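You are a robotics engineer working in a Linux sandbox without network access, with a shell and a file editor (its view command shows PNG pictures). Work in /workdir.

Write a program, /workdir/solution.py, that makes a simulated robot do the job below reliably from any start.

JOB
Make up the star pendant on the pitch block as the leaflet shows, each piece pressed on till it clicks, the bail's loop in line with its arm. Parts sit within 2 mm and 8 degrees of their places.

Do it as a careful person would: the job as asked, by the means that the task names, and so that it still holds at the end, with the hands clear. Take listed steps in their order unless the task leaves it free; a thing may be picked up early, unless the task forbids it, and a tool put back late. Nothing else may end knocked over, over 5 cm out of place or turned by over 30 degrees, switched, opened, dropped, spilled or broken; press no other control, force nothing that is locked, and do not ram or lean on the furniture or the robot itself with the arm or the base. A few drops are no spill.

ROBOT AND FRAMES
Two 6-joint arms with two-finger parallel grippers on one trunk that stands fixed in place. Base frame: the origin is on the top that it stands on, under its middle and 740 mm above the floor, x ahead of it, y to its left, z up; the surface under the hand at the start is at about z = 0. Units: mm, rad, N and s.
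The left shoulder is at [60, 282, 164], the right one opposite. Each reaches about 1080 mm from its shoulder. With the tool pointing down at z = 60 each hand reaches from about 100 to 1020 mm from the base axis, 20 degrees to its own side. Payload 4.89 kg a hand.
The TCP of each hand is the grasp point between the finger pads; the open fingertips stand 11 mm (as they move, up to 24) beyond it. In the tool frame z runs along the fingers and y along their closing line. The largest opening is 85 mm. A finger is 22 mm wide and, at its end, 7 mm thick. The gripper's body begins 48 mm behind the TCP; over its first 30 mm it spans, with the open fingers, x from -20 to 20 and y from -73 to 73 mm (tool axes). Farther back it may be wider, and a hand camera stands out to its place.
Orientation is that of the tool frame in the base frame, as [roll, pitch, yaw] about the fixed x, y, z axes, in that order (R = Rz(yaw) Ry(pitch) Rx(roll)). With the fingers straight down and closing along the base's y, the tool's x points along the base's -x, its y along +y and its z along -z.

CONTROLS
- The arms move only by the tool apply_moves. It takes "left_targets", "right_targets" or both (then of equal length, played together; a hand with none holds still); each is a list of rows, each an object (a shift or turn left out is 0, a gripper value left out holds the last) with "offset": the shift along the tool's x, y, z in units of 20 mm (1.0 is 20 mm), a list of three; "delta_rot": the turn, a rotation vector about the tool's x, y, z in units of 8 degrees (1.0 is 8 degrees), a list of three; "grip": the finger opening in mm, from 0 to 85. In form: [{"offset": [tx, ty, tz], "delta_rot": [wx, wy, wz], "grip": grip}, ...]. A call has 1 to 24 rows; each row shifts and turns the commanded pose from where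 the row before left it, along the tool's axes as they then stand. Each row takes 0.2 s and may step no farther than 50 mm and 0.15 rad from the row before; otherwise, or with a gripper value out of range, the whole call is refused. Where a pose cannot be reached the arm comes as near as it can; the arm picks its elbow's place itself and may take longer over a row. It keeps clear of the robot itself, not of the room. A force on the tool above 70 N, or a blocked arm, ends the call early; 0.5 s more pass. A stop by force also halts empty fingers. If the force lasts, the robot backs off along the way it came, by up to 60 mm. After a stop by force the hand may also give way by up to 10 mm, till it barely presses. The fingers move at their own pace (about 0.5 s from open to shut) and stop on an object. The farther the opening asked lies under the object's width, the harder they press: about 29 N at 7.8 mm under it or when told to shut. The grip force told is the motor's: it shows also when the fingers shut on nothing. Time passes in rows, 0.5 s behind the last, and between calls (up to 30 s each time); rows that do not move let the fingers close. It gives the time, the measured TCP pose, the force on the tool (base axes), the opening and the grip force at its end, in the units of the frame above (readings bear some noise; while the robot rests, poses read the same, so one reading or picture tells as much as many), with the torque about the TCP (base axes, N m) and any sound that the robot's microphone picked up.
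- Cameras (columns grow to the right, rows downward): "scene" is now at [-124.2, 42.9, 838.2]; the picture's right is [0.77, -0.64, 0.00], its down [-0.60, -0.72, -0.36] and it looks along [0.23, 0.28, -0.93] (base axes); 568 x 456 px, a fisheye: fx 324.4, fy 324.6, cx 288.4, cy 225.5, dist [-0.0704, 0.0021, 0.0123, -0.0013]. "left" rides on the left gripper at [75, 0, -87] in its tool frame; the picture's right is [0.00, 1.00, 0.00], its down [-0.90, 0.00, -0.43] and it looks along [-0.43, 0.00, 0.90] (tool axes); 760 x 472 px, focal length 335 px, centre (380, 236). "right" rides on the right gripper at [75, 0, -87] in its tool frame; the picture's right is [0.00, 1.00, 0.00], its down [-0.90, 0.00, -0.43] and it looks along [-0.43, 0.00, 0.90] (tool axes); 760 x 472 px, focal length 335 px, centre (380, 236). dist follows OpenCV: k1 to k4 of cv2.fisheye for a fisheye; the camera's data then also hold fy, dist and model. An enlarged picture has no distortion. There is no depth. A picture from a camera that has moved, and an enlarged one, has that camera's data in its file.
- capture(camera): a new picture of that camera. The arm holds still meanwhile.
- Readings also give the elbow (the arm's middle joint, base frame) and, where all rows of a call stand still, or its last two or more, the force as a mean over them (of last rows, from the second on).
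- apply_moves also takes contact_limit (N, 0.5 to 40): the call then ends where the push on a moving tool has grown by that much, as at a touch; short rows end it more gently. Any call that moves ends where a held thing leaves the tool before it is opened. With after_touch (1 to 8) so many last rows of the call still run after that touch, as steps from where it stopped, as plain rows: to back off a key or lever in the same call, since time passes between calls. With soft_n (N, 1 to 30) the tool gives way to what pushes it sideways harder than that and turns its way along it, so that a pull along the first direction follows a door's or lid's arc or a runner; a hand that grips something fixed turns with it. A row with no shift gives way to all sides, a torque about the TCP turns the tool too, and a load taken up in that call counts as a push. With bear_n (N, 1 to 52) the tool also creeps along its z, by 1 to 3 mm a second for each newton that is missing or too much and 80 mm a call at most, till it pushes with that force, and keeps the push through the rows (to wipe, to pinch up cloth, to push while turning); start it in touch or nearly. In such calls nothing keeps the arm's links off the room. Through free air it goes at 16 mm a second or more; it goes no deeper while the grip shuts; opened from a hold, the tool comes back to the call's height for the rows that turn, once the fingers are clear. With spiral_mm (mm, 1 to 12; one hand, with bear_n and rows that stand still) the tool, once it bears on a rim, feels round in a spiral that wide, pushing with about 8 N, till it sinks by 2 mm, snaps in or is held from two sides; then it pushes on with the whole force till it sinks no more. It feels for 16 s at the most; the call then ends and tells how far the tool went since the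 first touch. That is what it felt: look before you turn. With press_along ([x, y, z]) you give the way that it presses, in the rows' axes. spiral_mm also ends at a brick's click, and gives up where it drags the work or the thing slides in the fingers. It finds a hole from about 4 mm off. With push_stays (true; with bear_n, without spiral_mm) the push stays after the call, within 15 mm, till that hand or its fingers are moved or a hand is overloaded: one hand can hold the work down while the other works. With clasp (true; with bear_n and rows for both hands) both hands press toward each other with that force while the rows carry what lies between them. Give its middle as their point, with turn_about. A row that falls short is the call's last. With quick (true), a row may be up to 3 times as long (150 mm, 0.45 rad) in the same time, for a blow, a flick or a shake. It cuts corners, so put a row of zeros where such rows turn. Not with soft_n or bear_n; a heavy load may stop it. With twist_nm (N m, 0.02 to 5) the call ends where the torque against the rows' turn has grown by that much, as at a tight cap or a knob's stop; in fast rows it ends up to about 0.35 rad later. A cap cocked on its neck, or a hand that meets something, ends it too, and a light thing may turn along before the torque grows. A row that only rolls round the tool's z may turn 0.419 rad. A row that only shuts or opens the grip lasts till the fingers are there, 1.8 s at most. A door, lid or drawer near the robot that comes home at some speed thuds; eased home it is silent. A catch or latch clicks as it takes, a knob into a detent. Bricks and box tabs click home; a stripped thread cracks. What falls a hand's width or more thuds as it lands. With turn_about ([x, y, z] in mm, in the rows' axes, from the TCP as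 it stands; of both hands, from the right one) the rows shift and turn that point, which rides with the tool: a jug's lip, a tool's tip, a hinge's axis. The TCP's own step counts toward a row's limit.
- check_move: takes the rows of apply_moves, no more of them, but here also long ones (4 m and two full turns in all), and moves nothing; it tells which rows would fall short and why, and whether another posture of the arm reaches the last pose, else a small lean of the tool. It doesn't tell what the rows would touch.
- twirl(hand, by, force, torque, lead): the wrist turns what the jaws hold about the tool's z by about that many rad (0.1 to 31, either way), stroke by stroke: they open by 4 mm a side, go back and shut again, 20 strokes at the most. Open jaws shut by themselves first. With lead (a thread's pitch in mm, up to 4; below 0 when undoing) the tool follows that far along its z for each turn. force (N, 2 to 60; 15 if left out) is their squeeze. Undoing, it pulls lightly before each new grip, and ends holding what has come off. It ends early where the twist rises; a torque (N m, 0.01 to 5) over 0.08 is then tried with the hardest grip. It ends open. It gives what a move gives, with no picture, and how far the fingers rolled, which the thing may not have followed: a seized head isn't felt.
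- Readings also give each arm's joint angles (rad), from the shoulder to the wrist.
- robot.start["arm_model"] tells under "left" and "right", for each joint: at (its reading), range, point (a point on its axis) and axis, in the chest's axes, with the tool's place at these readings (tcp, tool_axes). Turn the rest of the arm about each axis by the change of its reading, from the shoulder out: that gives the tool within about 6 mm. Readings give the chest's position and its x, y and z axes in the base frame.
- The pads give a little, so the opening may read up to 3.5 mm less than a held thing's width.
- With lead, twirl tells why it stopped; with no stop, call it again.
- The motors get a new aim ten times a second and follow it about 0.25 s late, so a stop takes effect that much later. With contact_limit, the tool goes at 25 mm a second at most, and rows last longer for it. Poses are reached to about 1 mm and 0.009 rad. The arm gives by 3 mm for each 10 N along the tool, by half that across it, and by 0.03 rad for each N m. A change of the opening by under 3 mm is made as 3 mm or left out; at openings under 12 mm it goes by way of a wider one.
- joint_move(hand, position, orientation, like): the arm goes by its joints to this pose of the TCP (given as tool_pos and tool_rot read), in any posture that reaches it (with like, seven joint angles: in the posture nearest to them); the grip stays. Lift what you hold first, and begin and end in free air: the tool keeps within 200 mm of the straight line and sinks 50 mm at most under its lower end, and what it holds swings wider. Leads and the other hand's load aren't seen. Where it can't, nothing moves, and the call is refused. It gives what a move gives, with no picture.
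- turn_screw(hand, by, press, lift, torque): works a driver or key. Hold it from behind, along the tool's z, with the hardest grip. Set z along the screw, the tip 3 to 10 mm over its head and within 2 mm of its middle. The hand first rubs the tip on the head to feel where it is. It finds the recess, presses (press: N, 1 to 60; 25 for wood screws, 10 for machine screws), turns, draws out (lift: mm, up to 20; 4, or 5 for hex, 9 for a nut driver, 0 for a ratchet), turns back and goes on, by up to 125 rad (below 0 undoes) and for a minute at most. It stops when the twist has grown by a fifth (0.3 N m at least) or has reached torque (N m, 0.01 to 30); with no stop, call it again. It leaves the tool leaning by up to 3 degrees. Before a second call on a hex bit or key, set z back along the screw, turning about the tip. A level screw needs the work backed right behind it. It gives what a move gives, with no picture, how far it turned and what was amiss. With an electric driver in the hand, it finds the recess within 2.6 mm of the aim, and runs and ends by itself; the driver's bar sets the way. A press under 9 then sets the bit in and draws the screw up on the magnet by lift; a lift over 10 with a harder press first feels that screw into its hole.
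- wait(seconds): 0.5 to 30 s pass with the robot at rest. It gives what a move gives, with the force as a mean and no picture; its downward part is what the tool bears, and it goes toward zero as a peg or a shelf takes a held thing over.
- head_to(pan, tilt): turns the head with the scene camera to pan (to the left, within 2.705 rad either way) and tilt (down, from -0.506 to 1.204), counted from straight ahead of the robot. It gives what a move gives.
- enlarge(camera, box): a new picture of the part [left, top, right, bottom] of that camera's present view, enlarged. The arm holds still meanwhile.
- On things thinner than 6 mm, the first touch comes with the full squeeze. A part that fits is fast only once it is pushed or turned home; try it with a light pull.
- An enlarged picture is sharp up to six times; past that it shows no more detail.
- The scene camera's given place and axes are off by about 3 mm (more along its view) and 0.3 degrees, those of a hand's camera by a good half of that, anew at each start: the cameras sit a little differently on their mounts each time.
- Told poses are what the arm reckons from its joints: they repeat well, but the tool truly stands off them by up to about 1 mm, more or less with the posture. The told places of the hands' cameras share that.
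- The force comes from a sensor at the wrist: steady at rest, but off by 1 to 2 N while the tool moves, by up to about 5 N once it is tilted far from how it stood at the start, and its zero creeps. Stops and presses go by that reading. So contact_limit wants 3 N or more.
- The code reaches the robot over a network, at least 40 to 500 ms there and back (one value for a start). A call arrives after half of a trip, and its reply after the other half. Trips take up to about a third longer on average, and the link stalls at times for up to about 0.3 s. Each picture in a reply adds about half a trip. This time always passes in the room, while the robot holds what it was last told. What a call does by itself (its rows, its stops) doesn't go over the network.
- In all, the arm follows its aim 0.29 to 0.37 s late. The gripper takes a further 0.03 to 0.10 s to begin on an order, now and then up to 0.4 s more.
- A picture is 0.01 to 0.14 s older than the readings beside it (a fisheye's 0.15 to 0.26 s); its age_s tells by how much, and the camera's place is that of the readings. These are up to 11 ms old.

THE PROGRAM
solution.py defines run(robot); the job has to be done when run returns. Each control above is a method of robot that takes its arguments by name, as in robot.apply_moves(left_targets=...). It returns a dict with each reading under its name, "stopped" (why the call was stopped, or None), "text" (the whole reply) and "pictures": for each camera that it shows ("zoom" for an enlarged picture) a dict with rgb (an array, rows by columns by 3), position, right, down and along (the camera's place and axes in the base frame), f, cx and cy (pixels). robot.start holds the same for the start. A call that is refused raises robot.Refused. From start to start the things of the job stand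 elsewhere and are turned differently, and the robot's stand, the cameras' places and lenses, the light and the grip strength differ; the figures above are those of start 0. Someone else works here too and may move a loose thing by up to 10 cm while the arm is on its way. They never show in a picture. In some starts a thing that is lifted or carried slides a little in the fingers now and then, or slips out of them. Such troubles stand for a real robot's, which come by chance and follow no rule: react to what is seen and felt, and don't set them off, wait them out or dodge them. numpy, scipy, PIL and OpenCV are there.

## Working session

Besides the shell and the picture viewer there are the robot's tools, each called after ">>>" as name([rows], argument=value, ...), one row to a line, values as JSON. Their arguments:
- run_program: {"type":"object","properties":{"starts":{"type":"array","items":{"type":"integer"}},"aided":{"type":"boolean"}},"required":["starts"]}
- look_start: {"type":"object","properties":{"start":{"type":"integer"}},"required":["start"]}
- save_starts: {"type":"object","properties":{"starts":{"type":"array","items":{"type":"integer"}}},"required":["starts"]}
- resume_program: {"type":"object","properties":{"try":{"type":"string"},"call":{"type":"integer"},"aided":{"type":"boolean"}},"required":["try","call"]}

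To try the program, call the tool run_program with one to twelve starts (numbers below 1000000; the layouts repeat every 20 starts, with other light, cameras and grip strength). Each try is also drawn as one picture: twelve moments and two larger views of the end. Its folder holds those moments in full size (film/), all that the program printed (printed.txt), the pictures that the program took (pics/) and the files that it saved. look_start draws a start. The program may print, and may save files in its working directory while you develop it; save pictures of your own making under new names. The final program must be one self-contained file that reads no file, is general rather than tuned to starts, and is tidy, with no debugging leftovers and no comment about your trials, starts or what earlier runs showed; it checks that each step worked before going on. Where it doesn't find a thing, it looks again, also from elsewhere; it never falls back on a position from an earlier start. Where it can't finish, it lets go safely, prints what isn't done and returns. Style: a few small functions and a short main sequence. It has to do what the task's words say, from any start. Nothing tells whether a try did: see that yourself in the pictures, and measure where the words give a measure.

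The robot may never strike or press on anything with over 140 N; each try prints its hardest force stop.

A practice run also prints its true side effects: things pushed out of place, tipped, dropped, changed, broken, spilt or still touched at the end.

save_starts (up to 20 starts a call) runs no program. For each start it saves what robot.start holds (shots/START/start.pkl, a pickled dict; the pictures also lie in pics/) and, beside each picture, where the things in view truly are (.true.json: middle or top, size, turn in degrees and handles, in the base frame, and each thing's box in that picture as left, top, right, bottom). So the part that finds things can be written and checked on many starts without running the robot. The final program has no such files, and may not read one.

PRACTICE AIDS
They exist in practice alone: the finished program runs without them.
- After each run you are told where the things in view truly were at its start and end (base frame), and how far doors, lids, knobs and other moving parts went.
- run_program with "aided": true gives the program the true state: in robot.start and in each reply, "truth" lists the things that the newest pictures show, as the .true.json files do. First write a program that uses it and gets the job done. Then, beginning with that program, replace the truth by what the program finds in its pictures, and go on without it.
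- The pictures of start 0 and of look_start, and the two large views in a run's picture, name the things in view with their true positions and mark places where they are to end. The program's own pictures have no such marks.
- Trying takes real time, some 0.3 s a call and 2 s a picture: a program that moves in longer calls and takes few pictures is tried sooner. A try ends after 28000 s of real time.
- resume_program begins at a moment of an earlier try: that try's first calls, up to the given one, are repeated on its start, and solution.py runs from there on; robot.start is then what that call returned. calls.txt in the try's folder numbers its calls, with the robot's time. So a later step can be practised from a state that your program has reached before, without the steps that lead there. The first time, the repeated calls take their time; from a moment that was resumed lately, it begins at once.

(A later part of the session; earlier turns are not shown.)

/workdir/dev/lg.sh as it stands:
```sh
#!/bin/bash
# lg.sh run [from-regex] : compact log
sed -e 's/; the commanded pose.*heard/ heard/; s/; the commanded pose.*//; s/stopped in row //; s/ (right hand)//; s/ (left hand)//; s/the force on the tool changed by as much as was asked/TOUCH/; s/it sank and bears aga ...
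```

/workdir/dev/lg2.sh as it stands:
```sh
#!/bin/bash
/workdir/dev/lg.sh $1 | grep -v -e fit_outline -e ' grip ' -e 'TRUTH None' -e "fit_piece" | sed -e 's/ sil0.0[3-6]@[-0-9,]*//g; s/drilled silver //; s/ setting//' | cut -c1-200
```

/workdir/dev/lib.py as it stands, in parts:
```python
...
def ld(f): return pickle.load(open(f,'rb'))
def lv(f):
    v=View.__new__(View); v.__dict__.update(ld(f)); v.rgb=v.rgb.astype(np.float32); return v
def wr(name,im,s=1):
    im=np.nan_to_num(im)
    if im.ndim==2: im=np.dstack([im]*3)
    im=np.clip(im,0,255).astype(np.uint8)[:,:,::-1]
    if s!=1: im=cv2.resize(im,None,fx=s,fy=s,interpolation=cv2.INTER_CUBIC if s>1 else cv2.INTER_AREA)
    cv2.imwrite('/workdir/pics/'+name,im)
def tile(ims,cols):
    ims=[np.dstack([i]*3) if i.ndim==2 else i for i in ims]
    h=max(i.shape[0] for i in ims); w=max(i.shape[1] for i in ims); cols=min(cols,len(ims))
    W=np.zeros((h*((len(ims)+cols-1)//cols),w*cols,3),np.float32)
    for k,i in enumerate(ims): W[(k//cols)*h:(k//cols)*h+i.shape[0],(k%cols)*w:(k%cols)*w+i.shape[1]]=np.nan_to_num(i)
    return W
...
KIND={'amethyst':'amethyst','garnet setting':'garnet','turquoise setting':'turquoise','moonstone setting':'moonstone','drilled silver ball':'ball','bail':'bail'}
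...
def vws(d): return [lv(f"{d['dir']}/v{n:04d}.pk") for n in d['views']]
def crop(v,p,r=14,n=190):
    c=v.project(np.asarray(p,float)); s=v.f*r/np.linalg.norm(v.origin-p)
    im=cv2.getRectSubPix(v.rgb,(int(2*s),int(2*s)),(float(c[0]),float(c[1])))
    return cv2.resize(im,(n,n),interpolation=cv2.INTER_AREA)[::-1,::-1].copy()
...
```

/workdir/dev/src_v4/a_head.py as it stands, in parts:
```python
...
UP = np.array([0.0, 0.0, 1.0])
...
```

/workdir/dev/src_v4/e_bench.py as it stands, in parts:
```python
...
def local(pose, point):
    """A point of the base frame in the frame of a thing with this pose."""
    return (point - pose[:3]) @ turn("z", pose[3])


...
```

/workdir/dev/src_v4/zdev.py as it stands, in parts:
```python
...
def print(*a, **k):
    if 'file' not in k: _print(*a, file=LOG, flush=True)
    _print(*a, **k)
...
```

```bash
cd /workdir/dev && ./lg2.sh 025_start225 | sed -n '/garnet (0, -25/,$p' | grep -v "check:" | head -90 | cut -c1-190
```

```text
=== #193 t267 garnet (0, -25)
#197 scan [202.24 -74.62 6. ] tur0.69@248,-125 tur0.69@285,-102 gar0.47@109,-60 sil0.36@179,-53 sil0.30@245,-12 sil0.29@219,4 sil0.16@267,125 sil0.13@192,26 sil0.11@256,29 sil0.08@237,-180 s
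#209 identify garnet [109.1 -59.85 0. ] -> (garnet, [109.5 -60.35 0. ], 0, 0) TRUTH ('garnet', [109.0, -61.0, 6.0], -85.0, 0)
 choose -> ([109.5 -60.35 0. ], 0.01, 0, [ 2. 0. 26.5], 12.00)
#210 t282 pick (garnet, [109.5 -60.35 0. ], 0, 0) ([109.5 -60.35 0. ], 0.01, 0, [ 2. 0. 26.5], 12.00)
 #215 r {'cl': 3.5} pos [111.6, -60.1, 26.1] F [0.7, 0.5, 0.5] w 22.0 
Trying again: the fingers did not get the garnet
#221 scan [202.92 -74.78 6. ] tur0.70@285,-102 tur0.69@248,-126 sil0.37@179,-53 sil0.30@218,4 sil0.28@245,-13 sil0.14@267,125 sil0.12@192,26 sil0.12@256,29 sil0.10@236,-180 sil0.09@197,73
#224 scan [ 262.58 -275.36 6. ] tur0.69@247,-124 tur0.68@284,-102 tur0.27@385,-482 tur0.21@345,-477 tur0.21@363,-479 tur0.20@299,-476 tur0.17@313,-478 sil0.12@237,-181
#227 scan [202.58 124.64 6. ] sil0.32@179,-52 sil0.31@245,-11 sil0.28@219,5 sil0.23@193,26 sil0.19@256,30 sil0.16@260,133 sil0.10@283,263 sil0.07@271,15
#230 scan [ 92.58 -105.36 6. ] gar0.47@24,-63 sil0.36@178,-52 sil0.35@197,95 sil0.33@197,88 sil0.31@219,5 sil0.25@216,-42 sil0.16@192,26 sil0.14@196,72 sil0.12@217,-178
#284 identify garnet [ 24.5 -63.21 0. ] -> (garnet, [ 25.5 -63.71 0. ], 0, 0) TRUTH ('garnet', [25.0, -64.0, 6.0], -88.0, 0)
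 choose -> None
 choose -> None
#332 t332 nudge (garnet, [ 25.5 -63.71 0. ], 0, 0)
 #340 r {'cl': 4} pos [31.9, -64.0, 65.2] F [-0.2, 0.3, -0.2] w 0.0 
 #341 r {'cl': 3.5} pos [32.0, -64.0, 64.2] F [0.0, 0.5, -0.3] w 0.0 
 #342 r {'cl': 3.5} pos [32.0, -64.0, 64.2] F [0.1, 0.4, -0.3] w 0.0 
 #343 r {'cl': 3.5} pos [32.0, -64.0, 64.2] F [-0.1, 0.7, -0.4] w 0.0 
 #344 r {'cl': 3.5} pos [32.0, -64.0, 64.2] F [-0.1, 0.6, -0.3] w 0.0 
 #345 r {'cl': 10} pos [32.0, -64.0, 64.2] F [-0.1, 0.8, -0.3] w 0.0 
#350 scan [202.58 -75.36 6. ] tur0.69@248,-125 tur0.68@285,-102 sil0.36@178,-53 sil0.30@219,4 sil0.29@245,-12 sil0.13@192,25 sil0.12@267,124 sil0.11@256,29 sil0.10@236,-181 sil0.08@198,72
#353 scan [ 262.56 -275.25 6. ] tur0.69@284,-102 tur0.68@248,-125 tur0.24@385,-482 tur0.22@367,-480 tur0.19@344,-478 tur0.18@299,-476 tur0.14@321,-477 sil0.10@237,-182
#356 scan [202.56 124.75 6. ] sil0.32@178,-53 sil0.30@245,-12 sil0.29@218,4 sil0.24@193,26 sil0.18@256,29 sil0.15@260,133 sil0.11@283,262
#359 scan [ 92.56 -105.25 6. ] gar0.47@24,-64 sil0.35@197,96 sil0.34@178,-53 sil0.30@218,4 sil0.21@217,-45 sil0.19@219,-178 sil0.17@193,26 sil0.14@194,72 sil0.07@16,-20
#413 identify garnet [ 24.38 -63.53 0. ] -> (garnet, [ 24.83 -63.58 0. ], 0, 0) TRUTH ('garnet', [25.0, -64.0, 6.0], -88.0, 0)
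 choose -> None
 choose -> None
#461 t410 nudge (garnet, [ 24.83 -63.58 0. ], 0, 0)
 #469 r {'cl': 4} pos [30.8, -64.0, 65.7] F [0.3, 0.4, -0.3] w 0.0 
 #470 r {'cl': 3.5} pos [30.8, -64.0, 65.7] F [0.5, 0.4, -0.1] w 0.0 
 #471 r {'cl': 3.5} pos [30.8, -64.0, 65.7] F [0.3, 0.6, -0.6] w 0.0 
 #472 r {'cl': 3.5} pos [30.8, -64.0, 65.7] F [0.3, 0.6, -0.4] w 0.0 
 #473 r {'cl': 3.5} pos [30.8, -64.0, 65.7] F [0.3, 0.5, -0.4] w 0.0 
 #474 r {'cl': 10} pos [30.8, -64.0, 65.7] F [0.4, 0.5, -0.4] w 0.0 
#479 scan [202.56 -75.25 6. ] tur0.70@248,-125 tur0.69@285,-102 sil0.36@179,-53 sil0.29@219,4 sil0.29@245,-12 sil0.13@192,26 sil0.13@256,29 sil0.10@267,124 sil0.10@198,72 sil0.10@237,-180
#482 scan [ 262.71 -275.11 6. ] tur0.69@247,-124 tur0.69@284,-102 tur0.29@385,-482 tur0.24@363,-479 tur0.21@300,-475 tur0.21@344,-477 tur0.17@311,-476 sil0.12@236,-181
#485 scan [202.71 124.89 6. ] sil0.32@179,-52 sil0.30@245,-11 sil0.30@219,5 sil0.25@193,26 sil0.21@256,30 sil0.15@260,133 sil0.10@283,263
#488 scan [ 92.71 -105.11 6. ] gar0.47@24,-64 sil0.35@178,-53 sil0.34@197,95 sil0.32@196,87 sil0.30@218,4 sil0.24@216,-42 sil0.15@192,26 sil0.13@194,72 sil0.12@217,-178 sil0.07@-10,-35
#542 identify garnet [ 24.28 -63.52 0. ] -> (garnet, [ 25.48 -63.77 0. ], 0, 0) TRUTH ('garnet', [25.0, -64.0, 6.0], -88.0, 0)
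 choose -> None
 choose -> None
#590 t489 nudge (garnet, [ 25.48 -63.77 0. ], 0, 0)
 #598 r {'cl': 4} pos [31.5, -63.5, 65.6] F [-0.4, 0.7, -0.3] w 0.0 
 #599 r {'cl': 3.5} pos [31.6, -63.4, 65.7] F [-0.1, 0.7, -0.2] w 0.0 
 #600 r {'cl': 3.5} pos [31.6, -63.5, 65.7] F [-0.3, 0.8, -0.1] w 0.0 
 #601 r {'cl': 3.5} pos [31.6, -63.4, 65.7] F [-0.2, 0.7, -0.2] w 0.0 
 #602 r {'cl': 3.5} pos [31.6, -63.4, 65.7] F [-0.3, 0.7, -0.1] w 0.0 
 #603 r {'cl': 10} pos [31.6, -63.4, 65.7] F [-0.3, 0.7, -0.2] w 0.0 
#608 scan [202.71 -75.11 6. ] tur0.69@248,-125 tur0.68@285,-102 sil0.35@178,-53 sil0.30@245,-12 sil0.29@218,4 sil0.14@267,125 sil0.13@192,26 sil0.12@256,29 sil0.10@237,-180 sil0.08@198,73
#611 scan [ 262.62 -274.97 6. ] tur0.68@247,-124 tur0.68@284,-102 tur0.25@385,-481 tur0.22@362,-479 tur0.18@298,-475 tur0.17@343,-477 tur0.12@312,-476 sil0.11@236,-181
#614 scan [202.62 125.03 6. ] sil0.34@178,-53 sil0.30@219,5 sil0.30@245,-12 sil0.24@193,26 sil0.20@256,30 sil0.14@260,133 sil0.11@283,262
#617 scan [ 92.62 -104.97 6. ] gar0.46@25,-63 sil0.35@197,95 sil0.34@177,-53 sil0.33@196,88 sil0.30@218,4 sil0.23@217,-44 sil0.17@219,-179 sil0.16@192,26 sil0.14@195,72 sil0.07@-11,-35
#671 identify garnet [ 24.56 -63.46 0. ] -> (garnet, [ 25.21 -63.66 0. ], 0, 0) TRUTH ('garnet', [25.0, -64.0, 6.0], -88.0, 0)
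 choose -> None
 choose -> None
#719 t568 nudge (garnet, [ 25.21 -63.66 0. ], 0, 0)
 #727 r {'cl': 4} pos [30.8, -63.9, 66.5] F [-1.4, 0.6, 1.0] w 0.0 
 #728 r {'cl': 3.5} pos [30.8, -63.7, 65.4] F [-1.1, 0.5, 0.8] w 0.0 
 #729 r {'cl': 3.5} pos [30.8, -63.7, 65.4] F [-1.2, 0.5, 0.7] w 0.0 
 #730 r {'cl': 3.5} pos [30.8, -63.7, 65.4] F [-1.2, 0.6, 0.9] w 0.0 
 #731 r {'cl': 3.5} pos [30.8, -63.7, 65.4] F [-1.3, 0.7, 0.9] w 0.0 
 #732 r {'cl': 10} pos [30.8, -63.7, 65.4] F [-1.4, 0.7, 0.8] w 0.0 
#737 scan [202.62 -74.97 6. ] tur0.70@248,-126 tur0.69@285,-103 sil0.36@178,-53 sil0.29@218,4 sil0.29@245,-12 sil0.13@192,25 sil0.12@267,124 sil0.11@255,29 sil0.09@236,-181 sil0.08@197,72
#740 scan [ 262.43 -275.47 6. ] tur0.69@284,-103 tur0.68@247,-125 tur0.24@386,-483 tur0.18@361,-481 tur0.17@300,-477 tur0.16@345,-479 tur0.12@312,-478 tur0.10@326,-477 sil0.10@236,-182
#743 scan [202.43 124.53 6. ] sil0.32@179,-53 sil0.31@219,5 sil0.30@245,-12 sil0.25@193,25 sil0.20@257,29 sil0.16@260,132 sil0.11@283,262 sil0.07@271,15
#746 scan [ 92.43 -105.47 6. ] gar0.48@24,-64 sil0.35@197,96 sil0.34@177,-53 sil0.32@196,88 sil0.31@218,4 sil0.22@216,-44 sil0.16@192,26 sil0.15@218,-179 sil0.14@194,72
#800 identify garnet [ 24.31 -63.51 0. ] -> (garnet, [ 25.61 -63.86 0. ], 0, 0) TRUTH ('garnet', [25.0, -64.0, 6.0], -88.0, 0)
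 choose -> None
 choose -> None
#848 t646 nudge (garnet, [ 25.61 -63.86 0. ], 0, 0)
 #856 r {'cl': 4} pos [30.8, -63.3, 66.2] F [-0.6, -0.5, 0.1] w 0.0 
 #857 r {'cl': 3.5} pos [30.8, -63.3, 66.2] F [-0.8, -0.6, 0.4] w 0.0 
 #858 r {'cl': 3.5} pos [30.8, -63.3, 66.2] F [-0.6, -0.5, 0.1] w 0.0 
 #859 r {'cl': 3.5} pos [30.8, -63.3, 66.2] F [-0.8, -0.5, -0.1] w 0.0 
 #860 r {'cl': 3.5} pos [30.8, -63.3, 66.2] F [-0.7, -0.6, 0.0] w 0.0 
 #861 r {'cl': 10} pos [30.8, -63.3, 66.2] F [-0.8, -0.5, 0.0] w 0.0 
#866 scan [202.43 -75.47 6. ] tur0.69@248,-125 tur0.69@285,-102 sil0.35@179,-52 sil0.30@218,4 sil0.29@245,-12 sil0.13@267,125 sil0.13@192,26 sil0.11@237,-180 sil0.10@256,29 sil0.09@198,73
#869 scan [ 262.6 -274.86 6. ] tur0.69@247,-124 tur0.68@284,-101 tur0.28@387,-483 tur0.26@367,-479 tur0.24@345,-477 tur0.22@300,-475 tur0.18@312,-477 sil0.12@237,-180
#872 scan [202.6 125.14 6. ] sil0.33@179,-53 sil0.31@245,-12 sil0.29@219,4 sil0.24@193,26 sil0.18@256,29 sil0.13@260,132 sil0.10@283,262
#875 scan [ 92.6 -104.86 6. ] gar0.46@24,-63 sil0.38@197,95 sil0.35@178,-53 sil0.34@196,88 sil0.30@218,4 sil0.24@216,-43 sil0.17@195,72 sil0.16@192,26 sil0.12@217,-179 sil0.07@-12,-35
#929 identify garnet [ 24.39 -63.4 0. ] -> (garnet, [ 25.29 -63.65 0. ], 0, 0) TRUTH ('garnet', [25.0, -64.0, 6.0], -88.0, 0)
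 choose -> None
 choose -> None
#977 t726 nudge (garnet, [ 25.29 -63.65 0. ], 0, 0)
 #985 r {'cl': 4} pos [30.8, -64.6, 65.7] F [-0.7, -0.5, 0.7] w 0.0 
 #986 r {'cl': 3.5} pos [30.7, -64.7, 64.8] F [-0.5, -0.2, 0.4] w 0.0 
 #987 r {'cl': 3.5} pos [30.7, -64.8, 64.8] F [-0.5, 0.0, 0.3] w 0.0 
 #988 r {'cl': 3.5} pos [30.7, -64.8, 64.8] F [-0.7, 0.0, 0.5] w 0.0 
 #989 r {'cl': 3.5} pos [30.7, -64.8, 64.8] F [-0.7, -0.3, 0.3] w 0.0 
```

```bash
cd /workdir/dev && ./lg.sh 025_start225 | sed -n '/^#230/,/^#345/p' | cut -c1-220 | head -60; grep -m3 -n "check_move" /workdir/runs/025_start225/calls.txt; sed -n '286,292p;338,342p' /workdir/runs/025_start225/calls.txt | cut -c1-300
```

```text
#230 scan [ 92.58 -105.36 6. ] gar0.47@24,-63 sil0.36@178,-52 sil0.35@197,95 sil0.33@197,88 sil0.31@219,5 sil0.25@216,-42 sil0.16@192,26 sil0.14@196,72 sil0.12@217,-178 sil0.05@-10,-34 sil0.05@16,-20 sil0.03@161,-13 sil0
 #235 check: right hand would fall short: row 1 (row 1: the arm would meet the robot's body; short by 17.0 mm and 0.0 rad; no clear posture reaches the last pose f
 #236 check: right hand would fall short: row 2, 3 (row 2: the arm would meet the robot's body; short by 16.0 mm and 0.0 rad; no clear posture reaches the last pos
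 #237 check: right hand would fall short: row 1, 2, 3 (row 1: the arm would meet the robot's body; short by 13.0 mm and 0.0 rad; no clear posture reaches the last 
 #238 check: right hand would fall short: row 5 (row 5: the arm would meet the robot's body; short by 11.0 mm and 0.0 rad; no clear posture reaches the last pose f
 #239 check: right hand would fall short: row 1 (row 1: the arm would meet the robot's body; short by 23.0 mm and 0.07 rad; no clear posture reaches the last pose 
 #240 check: right hand would fall short: row 2, 3 (row 2: the arm would meet the robot's body; short by 23.0 mm and 0.07 rad; no clear posture reaches the last po
 #241 check: right hand would fall short: row 1, 2, 3 (row 1: the arm would meet the robot's body; short by 13.0 mm and 0.0 rad; no clear posture reaches the last 
 #242 check: right hand would fall short: row 5 (row 5: the arm would meet the robot's body; short by 17.0 mm and 0.0 rad; no clear posture reaches the last pose f
 #243 check: right hand would fall short: row 1 (row 1: the arm would meet the robot's body; short by 6.0 mm and 0.017 rad; no clear posture reaches the last pose 
 #244 check: right hand would fall short: row 2, 3 (row 2: the arm would meet the robot's body; short by 6.0 mm and 0.017 rad; no clear posture reaches the last po
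 #245 check: right hand would fall short: row 1, 2, 3 (row 1: the arm would meet the robot's body; short by 13.0 mm and 0.0 rad; no clear posture reaches the last 
 #246 check: right hand would fall short: row 5 (row 5: the arm would meet the robot's body; short by 6.0 mm and 0.0 rad; no clear posture reaches the last pose fr
 #247 check: right hand would fall short: row 1 (row 1: the arm would meet the robot's body; short by 22.0 mm and 0.14 rad; no clear posture reaches the last pose 
 #248 check: right hand would fall short: row 2, 3 (row 2: the arm would meet the robot's body; short by 22.0 mm and 0.14 rad; no clear posture reaches the last po
 #249 check: right hand would fall short: row 1, 2, 3 (row 1: the arm would meet the robot's body; short by 13.0 mm and 0.0 rad; no clear posture reaches the last 
 #250 check: right hand would fall short: row 5 (row 5: the arm would meet the robot's body; short by 21.0 mm and 0.0 rad; no clear posture reaches the last pose f
 #251 check: right hand would fall short: row 1 (row 1: the arm would meet the robot's body; short by 28.0 mm and 0.192 rad; no clear posture reaches the last pose
 #252 check: right hand would fall short: row 2, 3 (row 2: the arm would meet the robot's body; short by 28.0 mm and 0.192 rad; no clear posture reaches the last p
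 #253 check: right hand would fall short: row 1, 2, 3 (row 1: the arm would meet the robot's body; short by 13.0 mm and 0.0 rad; no clear posture reaches the last 
 #254 check: right hand would fall short: row 5 (row 5: the arm would meet the robot's body; short by 55.0 mm and 0.0 rad; no clear posture reaches the last pose f
 #255 check: right hand would fall short: row 2 (row 2: the arm would meet the robot's body; short by 25.0 mm and 0.244 rad; no clear posture reaches the last pose
 #256 check: right hand would fall short: row 3, 4 (row 3: the arm would meet the robot's body; short by 24.0 mm and 0.227 rad; no clear posture reaches the last p
 #257 check: right hand would fall short: row 1, 2, 3, 4 (row 1: the arm would meet the robot's body; short by 13.0 mm and 0.0 rad; no clear posture reaches the la
 #258 check: right hand would fall short: row 5 (row 5: the arm would meet the robot's body; short by 19.0 mm and 0.0 rad; no clear posture reaches the last pose f
 #259 check: right hand would fall short: row 1, 2 (row 1: the arm would meet the robot's body; short by 10.0 mm and 0.105 rad; no clear posture reaches the last p
 #260 check: right hand would fall short: row 2, 3, 4 (row 2: the arm would meet the robot's body; short by 10.0 mm and 0.105 rad; no clear posture reaches the las
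 #261 check: right hand would fall short: row 1, 2, 3, 4 (row 1: the arm would meet the robot's body; short by 13.0 mm and 0.0 rad; no clear posture reaches the la
 #262 check: right hand would fall short: row 5 (row 5: the arm would meet the robot's body; short by 54.0 mm and 0.0 rad; no clear posture reaches the last pose f
 #263 check: right hand would fall short: row 2 (row 2: the arm would meet the robot's body; short by 20.0 mm and 0.262 rad; another posture of the arm reaches the
 #264 check: right hand would fall short: row 3, 4 (row 3: the arm would meet the robot's body; short by 20.0 mm and 0.262 rad; another posture of the arm reaches 
 #265 check: right hand would fall short: row 1, 2, 3, 4 (row 1: the arm would meet the robot's body; short by 13.0 mm and 0.0 rad; another posture of the arm reac
 #267 check: right hand would fall short: row 2 (row 2: the arm would meet the robot's body; short by 20.0 mm and 0.262 rad; another posture of the arm reaches the
 #268 check: right hand would fall short: row 3, 4 (row 3: the arm would meet the robot's body; short by 20.0 mm and 0.262 rad; another posture of the arm reaches 
 #269 check: right hand would fall short: row 1, 2, 3, 4 (row 1: the arm would meet the robot's body; short by 13.0 mm and 0.0 rad; another posture of the arm reac
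 #273 check: right hand would fall short: row 1, 2, 3 (row 1: the arm would meet the robot's body; short by 4.0 mm and 0.576 rad; no clear posture reaches the last
 #274 check: right hand would fall short: row 2, 3, 4, 5 (row 2: the arm would meet the robot's body; short by 4.0 mm and 0.576 rad; no clear posture reaches the l
 #275 check: right hand would fall short: row 5 (row 5: the arm would meet the robot's body; short by 44.0 mm and 0.0 rad; no clear posture reaches the last pose f
 #276 check: right hand would fall short: row 6 (row 6: the arm would meet the robot's body; short by 36.0 mm and 0.0 rad; no clear posture reaches the last pose f
 #277 check: right hand would fall short: row 1, 2, 3, 4 (row 1: the arm would meet the robot's body; short by 3.0 mm and 0.471 rad; no clear posture reaches the l
 #278 check: right hand would fall short: row 2, 3, 4, 5, 6 (row 2: the arm would meet the robot's body; short by 3.0 mm and 0.471 rad; no clear posture reaches th
 #279 check: right hand would fall short: row 6 (row 6: the arm would meet the robot's body; short by 64.0 mm and 0.0 rad; no clear posture reaches the last pose f
 #280 check: right hand would fall short: row 7 (row 7: the arm would meet the robot's body; short by 8.0 mm and 0.0 rad; no clear posture reaches the last pose fr
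 fit_piece -> (102.09, (garnet, [ 25.5 -63.71 0.45], 0, 0))
#284 identify garnet [ 24.5 -63.21 0. ] -> (garnet, [ 25.5 -63.71 0. ], 0, 0) TRUTH ('garnet setting', [25.0, -64.0, 6.0], -88.0, 0)
 #285 check: right hand would fall short: row 2, 3, 4 (row 2: the arm would meet the robot's body; short by 4.0 mm and 0.157 rad; no clear posture reaches the last
 #286 check: right hand would fall short: row 2, 3, 4 (row 2: the arm would meet the robot's body; short by 5.0 mm and 0.209 rad; no clear posture reaches the last
 #287 check: right hand would fall short: row 1, 2 (row 1: the arm would meet the robot's body; short by 20.0 mm and 0.436 rad; no clear posture reaches the last p
 #288 check: right hand would fall short: row 1 (row 1: the arm would meet the robot's body; short by 48.0 mm and 0.227 rad; no clear posture reaches the last pose
 #289 check: right hand would fall short: row 1, 2 (row 1: the arm would meet the robot's body; short by 20.0 mm and 0.314 rad; no clear posture reaches the last p
 #290 check: right hand would fall short: row 1, 2, 3 (row 1: the arm would meet the robot's body; short by 11.0 mm and 0.314 rad; no clear posture reaches the las
 #291 check: right hand would fall short: row 3, 4, 5 (row 3: the arm would meet the robot's body; short by 9.0 mm and 0.506 rad; no clear posture reaches the last
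 #292 check: right hand would fall short: row 1 (row 1: the arm would meet the robot's body; short by 48.0 mm and 0.122 rad; no clear posture reaches the last pose
 #293 check: right hand would fall short: row 2, 3, 4, 5, 6 (row 2: the arm would meet the robot's body; short by 1.0 mm and 0.105 rad; no clear posture reaches th
 #294 check: right hand would fall short: row 3, 4, 5, 6 (row 3: the arm would meet the robot's body; short by 8.0 mm and 0.524 rad; no clear posture reaches the l
 #295 check: right hand would fall short: row 1, 2 (row 1: the arm would meet the robot's body; short by 21.0 mm and 0.524 rad; no clear posture reaches the last p
 #296 check: right hand would fall short: row 3, 4, 5, 6, 7 (row 3: the arm would meet the robot's body; short by 8.0 mm and 0.663 rad; no clear posture reaches th
 choose -> None
 #297 check: right hand would fall short: row 1, 2, 3 (row 1: the arm would meet the robot's body; short by 11.0 mm and 0.332 rad; no clear posture reaches the las
 #298 check: right hand would fall short: row 3, 4, 5 (row 3: the arm would meet the robot's body; short by 9.0 mm and 0.489 rad; no clear posture reaches the last
7:7 15.0 s check_move
9:9 18.3 s check_move
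12:12 22.6 s check_move
286 333.3 s check_move
287 333.4 s check_move
288 333.6 s check_move
289 333.7 s check_move
290 333.8 s check_move
291 334.0 s check_move
292 334.1 s check_move
338 347.7 s apply_moves
339 350.3 s apply_moves
340 351.8 s apply_moves
341 357.4 s apply_moves
342 363.0 s apply_moves
```

View /workdir/runs/025_start225/film.png

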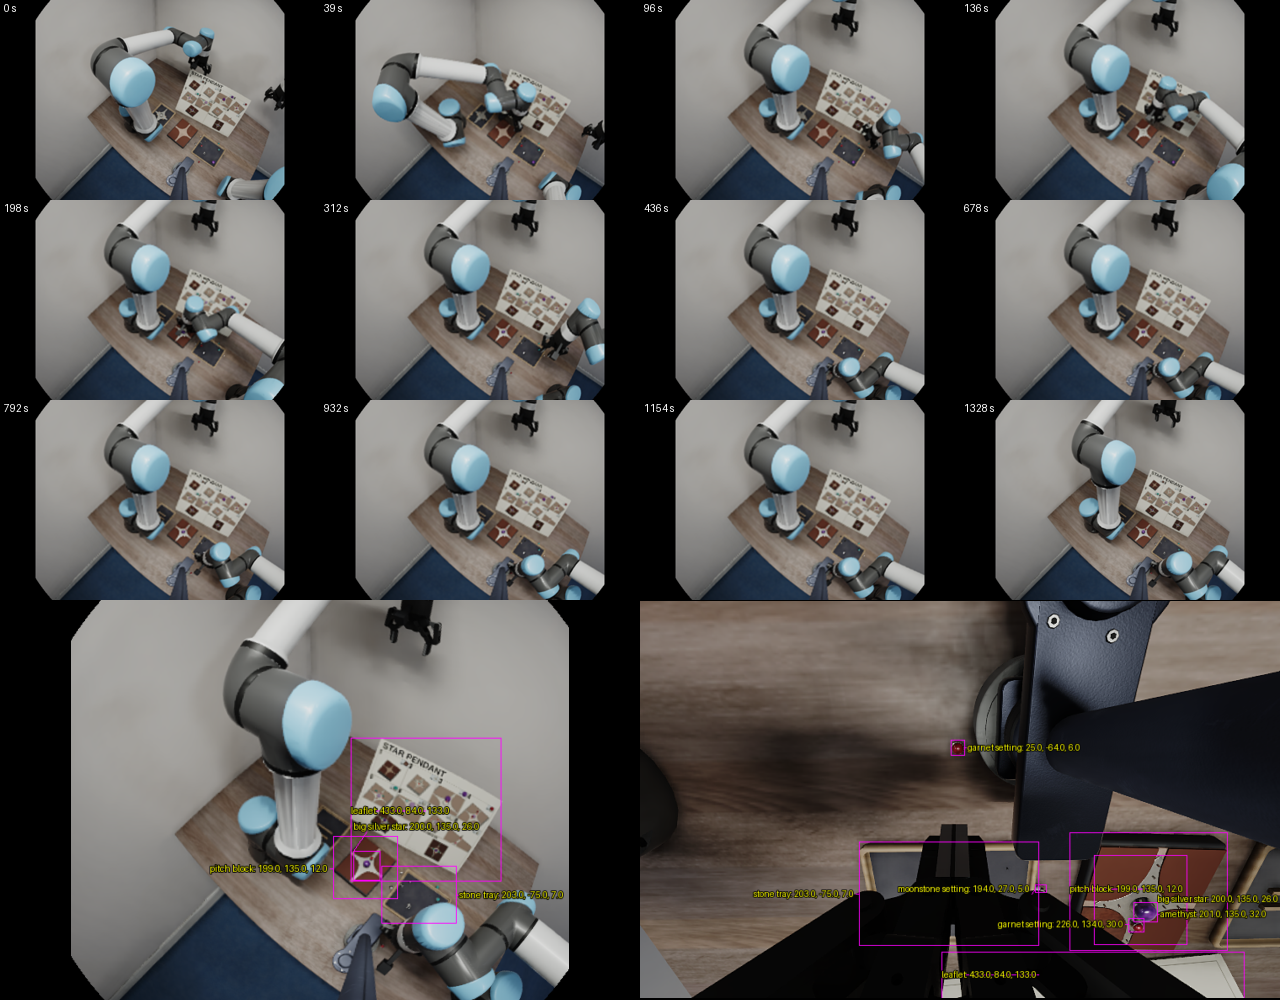

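```bash
cd /workdir/dev && ./lg.sh 025_start235 | grep -v -e "check:" -e fit_outline -e "TRUTH None" -e fit_piece | grep -n -e "===" -e Trying | head -30; ./lg.sh 025_start235 | grep -v -e "check:" -e "TRUTH None" -e fit_piece | grep -B42 -A25 -m1 "Trying again" | cut -c1-200
```

```text
18:=== #87 t133 amethyst (0, 0)
37:=== #124 t184 garnet (0, 25)
56:=== #161 t238 garnet (0, -25)
76:=== #199 t292 turquoise (25, 0)
95:=== #237 t345 turquoise (-25, 0)
114:=== #273 t394 moonstone (0, -41)
151:=== #403 t558 ball (0, 41)
180:=== #453 t630 ball (41, 0)
192:Trying again: 6: the held thing left the tool
232:Trying again: the fingers met something above the ball
263:Trying again: the fingers met something above the ball
#420 identify silver [351.87 -74.56 6. ] -> (ball, [352.37 -73.56 6. ], 0, 0) TRUTH ('drilled silver ball', [352.0, -74.0, 10.0], 13.0, 0)
 choose -> ([352.37 -73.56 6. ], -0.24, 0, [ 2. 0. 26.1], 9.90)
#421 t577 pick (ball, [352.37 -73.56 6. ], 0, 0) ([352.37 -73.56 6. ], -0.24, 0, [ 2. 0. 26.1], 9.90)
 #422 r grip 17 pos [349.1, -81.7, 84.9] F [-0.4, -0.4, -0.3] w 16.8 
 #426 r {'cl': 3.5} pos [354.1, -73.6, 31.6] F [-0.5, -0.2, 0.5] w 16.8 
 #427 r grip 0 pos [354.1, -73.6, 31.5] F [-0.4, -0.1, 0.6] w 9.6 
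#428 t592 press_on right ball (0, 41) [ 1.68 0. 25.5 ]
 fit_outline -> ([313.38 140.36 24.2 -85.75], 0.89)
 hover -> ([354.26 143.4 24.2 ], 4.16)
 #432 r {'cl': 3.5} pos [356.5, 143.1, 59.0] F [-0.6, -0.2, 0.2] w 9.6 
 #433 r {'cl': 3.5} pos [356.5, 143.3, 50.6] F [-0.7, 0.1, 3.5] w 9.6 
 #434 r {'bear_n': 8} pos [356.7, 143.5, 50.5] F [-1.0, -0.5, 7.4] w 9.6 
 #435 r {'bear_n': np.float64(3.2)} pos [356.7, 143.5, 50.5] F [-0.7, 0.2, 3.3] w 9.6 
 #436 r {'bear_n': 8} pos [356.8, 143.6, 50.5] F [-1.4, -0.8, 7.6] w 9.6 
 #437 r {'bear_n': 16} pos [356.8, 143.4, 48.8] F [-1.1, 0.3, 14.4] w 9.3 
 #438 r {'bear_n': 24} pos [356.8, 143.5, 48.7] F [-2.1, -4.3, 23.8] w 9.3 
 #439 r {'bear_n': 32} pos [356.8, 143.5, 48.7] F [-4.5, -3.9, 32.5] w 9.3 
 #440 r {'bear_n': 32} pos [356.8, 143.4, 48.7] F [-2.3, 0.4, 31.5] w 9.3 
 #441 r {'bear_n': np.float64(3.2)} pos [356.3, 143.1, 49.0] F [2.7, 4.2, 4.4] w 9.3 
 #442 r grip 15 pos [356.4, 143.1, 49.0] F [-0.7, -0.2, 0.2] w 15.3 
#443 t616 press_top right ball (0, 41)
 #444 r grip 0 pos [356.2, 141.5, 77.9] F [-0.6, -0.3, -0.6] w 0.0 
 fit_outline -> ([313.79 140.05 24.2 -85.73], 0.91)
 hover -> ([354.67 143.11 24.2 ], 4.40)
 #449 r {'cl': 3.5} pos [360.9, 139.6, 57.8] F [-0.5, -0.3, 1.3] w 0.0 16: TOUCH 
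 #450 r {'bear_n': 10} pos [360.9, 140.0, 56.8] F [0.0, -1.1, 11.0] w 0.0 
 #451 r {'bear_n': 20} pos [361.2, 139.9, 55.6] F [-0.9, -0.9, 20.5] w 0.0 heard: snap
 #452 r {'bear_n': np.float64(3.4)} pos [360.5, 138.5, 56.3] F [0.3, 0.6, 2.9] w 0.0 
=== #453 t630 ball (41, 0)
 #454 r grip 30 pos [360.3, 138.7, 85.7] F [-0.7, 0.0, -0.2] w 30.0 
 fit_outline -> ([302.56 -75.73 6. -90.2 ], 1.00)
#457 scan [302.57 -75.43 6. ] sil0.39@261,-28 sil0.36@343,-15 sil0.35@309,-148 sil0.34@307,-74 sil0.15@319,91 sil0.09@319,77 sil0.03@261,-55 sil0.03@303,-13
#469 identify silver [343.04 -14.98 6. ] -> (ball, [342.94 -13.63 6. ], 0, 0) TRUTH ('drilled silver ball', [343.0, -14.0, 11.0], 5.0, 0)
 choose -> ([342.94 -13.63 6. ], 59.80, 0, [ 2. 0. 26.1], 9.90)
#470 t644 pick (ball, [342.94 -13.63 6. ], 0, 0) ([342.94 -13.63 6. ], 59.80, 0, [ 2. 0. 26.1], 9.90)
 #471 r grip 17 pos [344.1, -21.3, 85.8] F [-1.0, -0.4, 0.1] w 16.8 
 #475 r {'cl': 3.5} pos [343.3, -11.8, 32.0] F [-0.4, -0.2, 0.2] w 16.8 
 #476 r grip 0 pos [343.3, -11.8, 32.0] F [-0.5, -0.3, 0.7] w 9.6 
#477 t658 press_on right ball (41, 0) [ 1.76 -0. 26. ]
 fit_outline -> ([316.58 137.73 24.2 -83.79], 0.08)
#480 t663 search_block right
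 #482 r pos [344.5, 97.3, 147.6] F [-0.8, -0.3, 0.2] w 0.0 6: the held thing left the tool 
Trying again: 6: the held thing left the tool
 #483 r grip 30 pos [344.5, 97.3, 147.5] F [-0.6, -0.2, -0.1] w 30.0 
 fit_outline -> ([368.51 -45.43 6. -45.15], 0.22)
 search_outline -> ([297.06 114.87 6. -48.2 ], 0.52)
 fit_outline -> ([296.06 116.01 6. -48.18], 0.12)
#487 scan [302.56 -75.73 6. ] sil0.34@274,78 sil0.33@359,78 sil0.32@217,29 sil0.11@189,113 sil0.05@389,102 sil0.04@368,120 sil0.03@319,69 sil0.03@259,69 sil0.03@379,105 sil0.03@289,101 sil0.03@350,101
#499 identify silver [274.25 78.2 23.7 ] -> (moonstone, [273.7 77.75 23.7 ], 0, 0) TRUTH ('drilled silver ball', [274.0, 77.0, 34.0], -75.0, 12)
#511 identify silver [358.57 78.2 23.7 ] -> None TRUTH ('drilled silver ball', [357.0, 75.0, 38.0], 160.0, 12)
#523 identify silver [217.18 29.48 0. ] -> None TRUTH ('drilled silver ball', [220.0, 26.0, 21.0], -135.0, 12)
#538 scan [ 362.56 -275.73 6. ] tur0.24@457,-482 tur0.21@439,-479 tur0.14@393,-478 tur0.11@419,-476
#541 scan [302.56 124.27 6. ] sil0.44@306,195 sil0.44@357,153 sil0.41@301,321 sil0.37@274,120 sil0.34@276,322 sil0.34@273,76 sil0.32@216,22 sil0.28@361,71 sil0.23@341,155 sil0.13@205,306 sil0.08@431,7
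#553 identify silver [215.94 22.35 0. ] -> None TRUTH ('drilled silver ball', [220.0, 26.0, 21.0], -135.0, 12)
#565 identify silver [361.04 70.71 0. ] -> None TRUTH ('drilled silver ball', [357.0, 75.0, 38.0], 160.0, 12)
#568 scan [ 192.56 -105.73 6. ] sil0.36@275,78 sil0.32@221,30 sil0.09@161,87 sil0.04@258,-27 sil0.03@259,68
#580 identify silver [221.43 29.7 0. ] -> None TRUTH ('drilled silver ball', [220.0, 26.0, 21.0], -135.0, 12)
#583 scan [ 412.56 -135.73 6. ] 
#586 scan [192.56 94.27 6. ] sil0.40@280,121 sil0.36@274,76 sil0.32@221,23 sil0.08@265,-15 sil0.07@303,199 sil0.06@310,217 sil0.04@231,153 sil0.03@313,148 sil0.03@315,15
#598 identify silver [220.71 22.81 0. ] -> None TRUTH ('drilled silver ball', [220.0, 26.0, 21.0], -135.0, 12)
#602 scan [302.56 -75.73 6. ] sil0.35@361,75 sil0.06@384,100 sil0.06@264,-15 sil0.04@261,-25 sil0.03@231,6
#614 identify silver [360.71 75.26 0. ] -> None TRUTH ('drilled silver ball', [357.0, 75.0, 38.0], 160.0, 12)
#617 scan [ 362.56 -275.73 6. ] tur0.14@227,-474 tur0.14@318,-475 tur0.14@226,-494
#620 scan [302.56 124.27 6. ] sil0.44@356,155 sil0.44@305,198 sil0.43@277,116 sil0.41@367,59 sil0.39@276,63 sil0.35@218,17 sil0.13@358,281 sil0.13@233,149 sil0.12@309,211 sil0.11@264,-13 sil0.09@355,2
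#668 identify silver [218.21 17.39 0. ] -> None TRUTH ('drilled silver ball', [220.0, 26.0, 21.0], -135.0, 12)
#721 scan [ 192.56 -105.73 6. ] 
#724 scan [ 412.56 -135.73 6. ] 
#731 scan [192.56 94.27 6. ] ame0.79@312,152 tur0.71@309,177 tur0.71@309,126 gar0.50@284,152 sil0.30@399,177 sil0.24@268,151 sil0.23@244,152 sil0.22@253,152 sil0.19@301,175 gar0.19@324,198 gar0.16@311
```

```bash
cd /workdir/dev && python - <<'E'
from lib import *
R='/workdir/runs/025_start235'
d=ld(f'{R}/id0469.pk'); d['dir']=R
ims=[crop(v,d['point']+UP*2,20,380) for v in vws(d)]
a=tile(ims,3)
import glob
fs=[f for f in sorted(glob.glob(R+'/v04[5-8]*.pk'))]
print([f[-7:-3] for f in fs])
b=tile([cv2.resize(lv(f'{R}/v{n}.pk').rgb,(570,354)) for n in ('0457','0480')],2)
wr('w.png',np.vstack([a,b]))
E
```

```text
['0457', '0461', '0465', '0469', '0480', '0486', '0487']
```

View /workdir/pics/w.png

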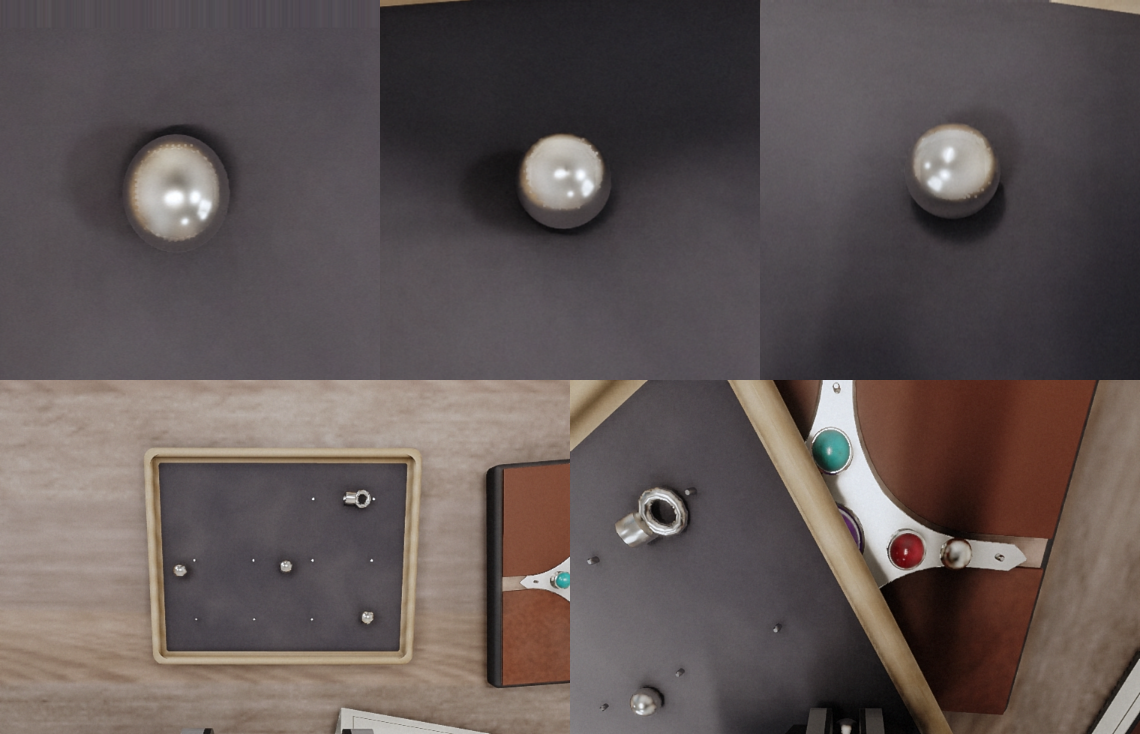

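```bash
cd /workdir/dev && python - <<'E'
from lib import *
import re
pins=np.array([(x,y) for x in (-63,-21,21,63) for y in (-42,0,42)])
seen={}
for R in sorted(glob.glob('/workdir/runs/02[15]_start*')+glob.glob('/workdir/runs/01[5-9]_start*')+glob.glob('/workdir/runs/020_start*')):
    k=int(R.split('start')[1]); L=k%20
    fs=sorted(glob.glob(R+'/t0*.pk'))
    if not fs: continue
    T=ld(fs[0]); tr=[t for t in T if t['name']=='stone tray']
    if not tr: continue
    pose=np.r_[tr[0]['centre'],tr[0]['yaw']]
    out=[]
    for t in T:
        if t['name'] in KIND:
            l=local(pose,np.array(t['centre']))[:2]; d=np.linalg.norm(pins-l,axis=1).min()
            gx,gy=89-abs(l[0]),69-abs(l[1])
            if d<4.5: out.append(f"PIN {KIND[t['name']]} d{d:.1f} z{t['centre'][2]} tilt{t['tilt']}")
            if 0<gx<16 and 0<gy<16: out.append(f"CORNER {KIND[t['name']]} {gx:.0f},{gy:.0f} tilt{t['tilt']}")
    if L not in seen: seen[L]=1; print(L,k,len([t for t in T if t['name'] in KIND]),out)
print(sorted(seen))
E
grep -A8 "nudge (" /workdir/runs/021_start21[37]/log.txt | grep -v "look v" | cut -c1-230 | head -40
```

```text
0 0 11 ['PIN garnet d0.0 z12.0 tilt0', 'PIN turquoise d0.0 z12.0 tilt0', 'PIN ball d0.0 z10.0 tilt0']
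1 1 11 []
7 107 11 ['PIN turquoise d0.0 z12.0 tilt0']
11 111 11 ['PIN bail d0.0 z16.0 tilt0']
12 112 11 []
13 113 11 ['PIN garnet d0.0 z12.0 tilt0', 'CORNER ball 5,10 tilt0']
19 119 11 ['PIN bail d0.0 z16.0 tilt0']
3 203 11 ['PIN garnet d0.0 z12.0 tilt0', 'PIN ball d0.0 z10.0 tilt0', 'PIN bail d0.0 z16.0 tilt0']
9 209 11 ['PIN garnet d0.0 z12.0 tilt0']
16 216 11 ['CORNER turquoise 8,9 tilt0', 'PIN ball d2.8 z10.0 tilt0']
18 218 11 ['PIN garnet d0.0 z12.0 tilt0', 'CORNER ball 11,15 tilt0']
2 202 11 []
4 204 11 []
5 205 11 ['PIN amethyst d3.2 z15.0 tilt0', 'PIN garnet d0.0 z12.0 tilt0', 'PIN ball d0.0 z10.0 tilt0']
6 206 11 ['PIN garnet d0.0 z12.0 tilt0']
17 217 11 ['PIN garnet d0.0 z12.0 tilt0']
8 228 11 ['CORNER amethyst 14,14 tilt0', 'CORNER turquoise 15,16 tilt0']
10 230 11 ['PIN amethyst d4.5 z15.0 tilt0', 'PIN garnet d0.0 z12.0 tilt0', 'PIN turquoise d0.0 z12.0 tilt0']
14 234 11 ['PIN turquoise d0.0 z12.0 tilt0']
15 235 11 ['PIN ball d2.8 z11.0 tilt0']
[0, 1, 2, 3, 4, 5, 6, 7, 8, 9, 10, 11, 12, 13, 14, 15, 16, 17, 18, 19]
/workdir/runs/021_start213/log.txt:#486 t784 nudge (ball, [ 194.38 -158.76    6.  ], 0, 0)
/workdir/runs/021_start213/log.txt-    #487 r  grip 0 pos [189.5, -161.7, 85.5] F [0.4, 0.8, 0.2] w 0.0  
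/workdir/runs/021_start213/log.txt-    #490 r {'contact_limit': 4}  pos [193.7, -164.9, 45.4] F [-0.2, 0.3, 0.7] w 0.0  
/workdir/runs/021_start213/log.txt-    #491 r {'contact_limit': 3.5}  pos [193.9, -164.9, 38.5] F [0.1, 0.2, 2.0] w 0.0 22: TOUCH 
/workdir/runs/021_start213/log.txt-    #492 r {'contact_limit': 10}  pos [196.6, -143.3, 39.3] F [-0.6, -0.5, 4.0] w 0.0  
/workdir/runs/021_start213/log.txt-    #494 r  grip 30 pos [195.4, -143.5, 83.7] F [0.5, 0.4, 0.7] w 30.0  
/workdir/runs/021_start213/log.txt-  fit_outline -> ([253.32 -73.85   6.   -90.1 ], 1.00)
/workdir/runs/021_start213/log.txt-#497 scan [253.41 -73.97   6.  ] sil0.29@321,114 sil0.24@263,77 sil0.20@197,-142 sil0.20@265,89 sil0.11@157,-50 sil0.10@261,62 sil0.08@268,-174 sil0.08@265,113 sil0.07@168,-94 sil0.04@322,15 sil0
--
/workdir/runs/021_start217/log.txt:#513 t816 nudge (ball, [ 302.26 -179.05    0.  ], 0, 0)
/workdir/runs/021_start217/log.txt-    #514 r  grip 0 pos [302.8, -185.8, 80.3] F [-1.1, -0.7, 0.9] w 0.0  
/workdir/runs/021_start217/log.txt-    #517 r {'contact_limit': 4}  pos [296.6, -179.4, 39.4] F [-1.7, -1.1, 1.0] w 0.0  
/workdir/runs/021_start217/log.txt-    #518 r {'contact_limit': 3.5}  pos [296.8, -179.4, 32.5] F [-1.0, -0.6, 1.2] w 0.0 19: TOUCH 
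/workdir/runs/021_start217/log.txt-    #519 r {'contact_limit': 10}  pos [276.0, -185.3, 32.6] F [-0.8, -0.6, 0.9] w 0.0  
/workdir/runs/021_start217/log.txt-    #521 r  grip 30 pos [275.5, -185.5, 77.7] F [-1.2, -0.8, -0.1] w 29.9  
/workdir/runs/021_start217/log.txt-  fit_outline -> ([302.46 -75.1    6.   -90.03], 1.00)
/workdir/runs/021_start217/log.txt-#524 scan [302.64 -74.97   6.  ] sil0.39@289,-49 sil0.22@318,88 sil0.21@318,78 sil0.21@369,123 sil0.11@387,121 sil0.10@349,122 sil0.10@352,-176 sil0.08@301,-179 sil0.07@310,114 sil0.06@297,115 si
--
/workdir/runs/021_start217/log.txt:#635 t994 nudge (ball, [ 302.04 -179.19    0.  ], 0, 0)
/workdir/runs/021_start217/log.txt-    #636 r  grip 0 pos [305.3, -186.0, 79.9] F [-1.7, -1.4, 0.7] w 0.0  
/workdir/runs/021_start217/log.txt-    #639 r {'contact_limit': 4}  pos [297.0, -179.6, 39.4] F [-0.9, -1.3, 0.7] w 0.0  
/workdir/runs/021_start217/log.txt-    #640 r {'contact_limit': 3.5}  pos [297.0, -179.7, 32.5] F [-1.1, -1.3, 1.3] w 0.0 21: TOUCH 
/workdir/runs/021_start217/log.txt-    #641 r {'contact_limit': 10}  pos [278.4, -190.3, 33.0] F [-0.7, -0.8, 0.1] w 0.0  
/workdir/runs/021_start217/log.txt-    #643 r  grip 30 pos [278.1, -190.2, 77.7] F [-0.8, -1.9, 0.2] w 29.9  
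/workdir/runs/021_start217/log.txt-  fit_outline -> ([302.59 -75.12   6.   -90.04], 1.00)
/workdir/runs/021_start217/log.txt-#646 scan [302.56 -74.62   6.  ] sil0.45@317,65 sil0.39@290,-49 sil0.19@369,122 sil0.12@350,122 sil0.09@294,-182 sil0.09@387,120 sil0.07@313,113 sil0.06@296,115 sil0.05@261,-54 sil0.05@261,-13 si
```

```bash
cd /workdir/dev && cat e13.py; ls /workdir/runs/025_start235/ | grep -e '^s04' -e '^f04'; python - <<'E'
from lib import *
R='/workdir/runs/025_start232'
wr('w.png',tile([lv(f'{R}/v{n}.pk').rgb for n in ('0033','0015')],2))
E
```

```text
STATE = {'block': [313.36, 141.34, 23.7, -86.82], 'star': [313.36, 141.34, 24.2, -86.82], 'tray': [302.99, -74.57, 6.0, -89.99], 'leaflet': [440.58, 165.22, 0., 1.], 'fitted': [('amethyst', 0, 0)], 'mL': [-1.07, -1.68, 2.1, -0.01, -0.2, 0.28], 'mR': [0.5, 0.3, -0.2, -0.06, 0.29, 0.02], 'yL': 0.2, 'yR': 0.26}
def main(robot):
    b = Bench(robot); restore(b, STATE); h = b.right; h.read(robot.start); h.asked = h.yaw, 0
    h.rise(30)
    for w in (16, 26):
        h.grip(w)
        for gap in (7.5, 8.5, 9.5, 10.5, 12, 13.5, 15, 17, 19, 22):
            v = b.view(h, b.block[:3], 200, 10, 1.7, 0, 10)
            b.star, sh = fit_outline([v], STAR, b.star); b.block = np.r_[b.star[:2], PITCH_Z, b.star[3]]
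            p = placed(b.block, [0, -78, 0]); p[2] = 1.5
            at = pad_point(0, 0, h.width, -(h.width / 2 + gap)); yaw = b.block[3] + 180
            b.travel(h, Aim(p + UP * 40, yaw, 0, at)); h.move(p + UP * 25, at=at, step=8); f0 = h.force
            left = h.lower(p, at, 0.7)
            print(w, gap, 'above tip', round(22.5 - left, 1), 'F', h.force - f0, 'lat', (h.where(at) - p)[:2], b.block)
            h.rise(40)
        if w == 16: continue
    h.grip(16)
    for gap in (10.5, 11.5, 12.5, 14, 16):
        p = placed(b.block, [0, -78, 0]); p[2] = 1.5
        at = pad_point(-gap, 0, h.width); yaw = b.block[3] + 90
        b.travel(h, Aim(p + UP * 40, yaw, 0, at)); h.move(p + UP * 25, at=at, step=8); f0 = h.force
        left = h.lower(p, at, 0.7)
        print('side', gap, 'above tip', round(22.5 - left, 1), 'F', h.force - f0, 'lat', (h.where(at) - p)[:2])
        h.rise(40)
f0403.pk
f0453.pk
s0408.pk
s0457.pk
s0487.pk
```

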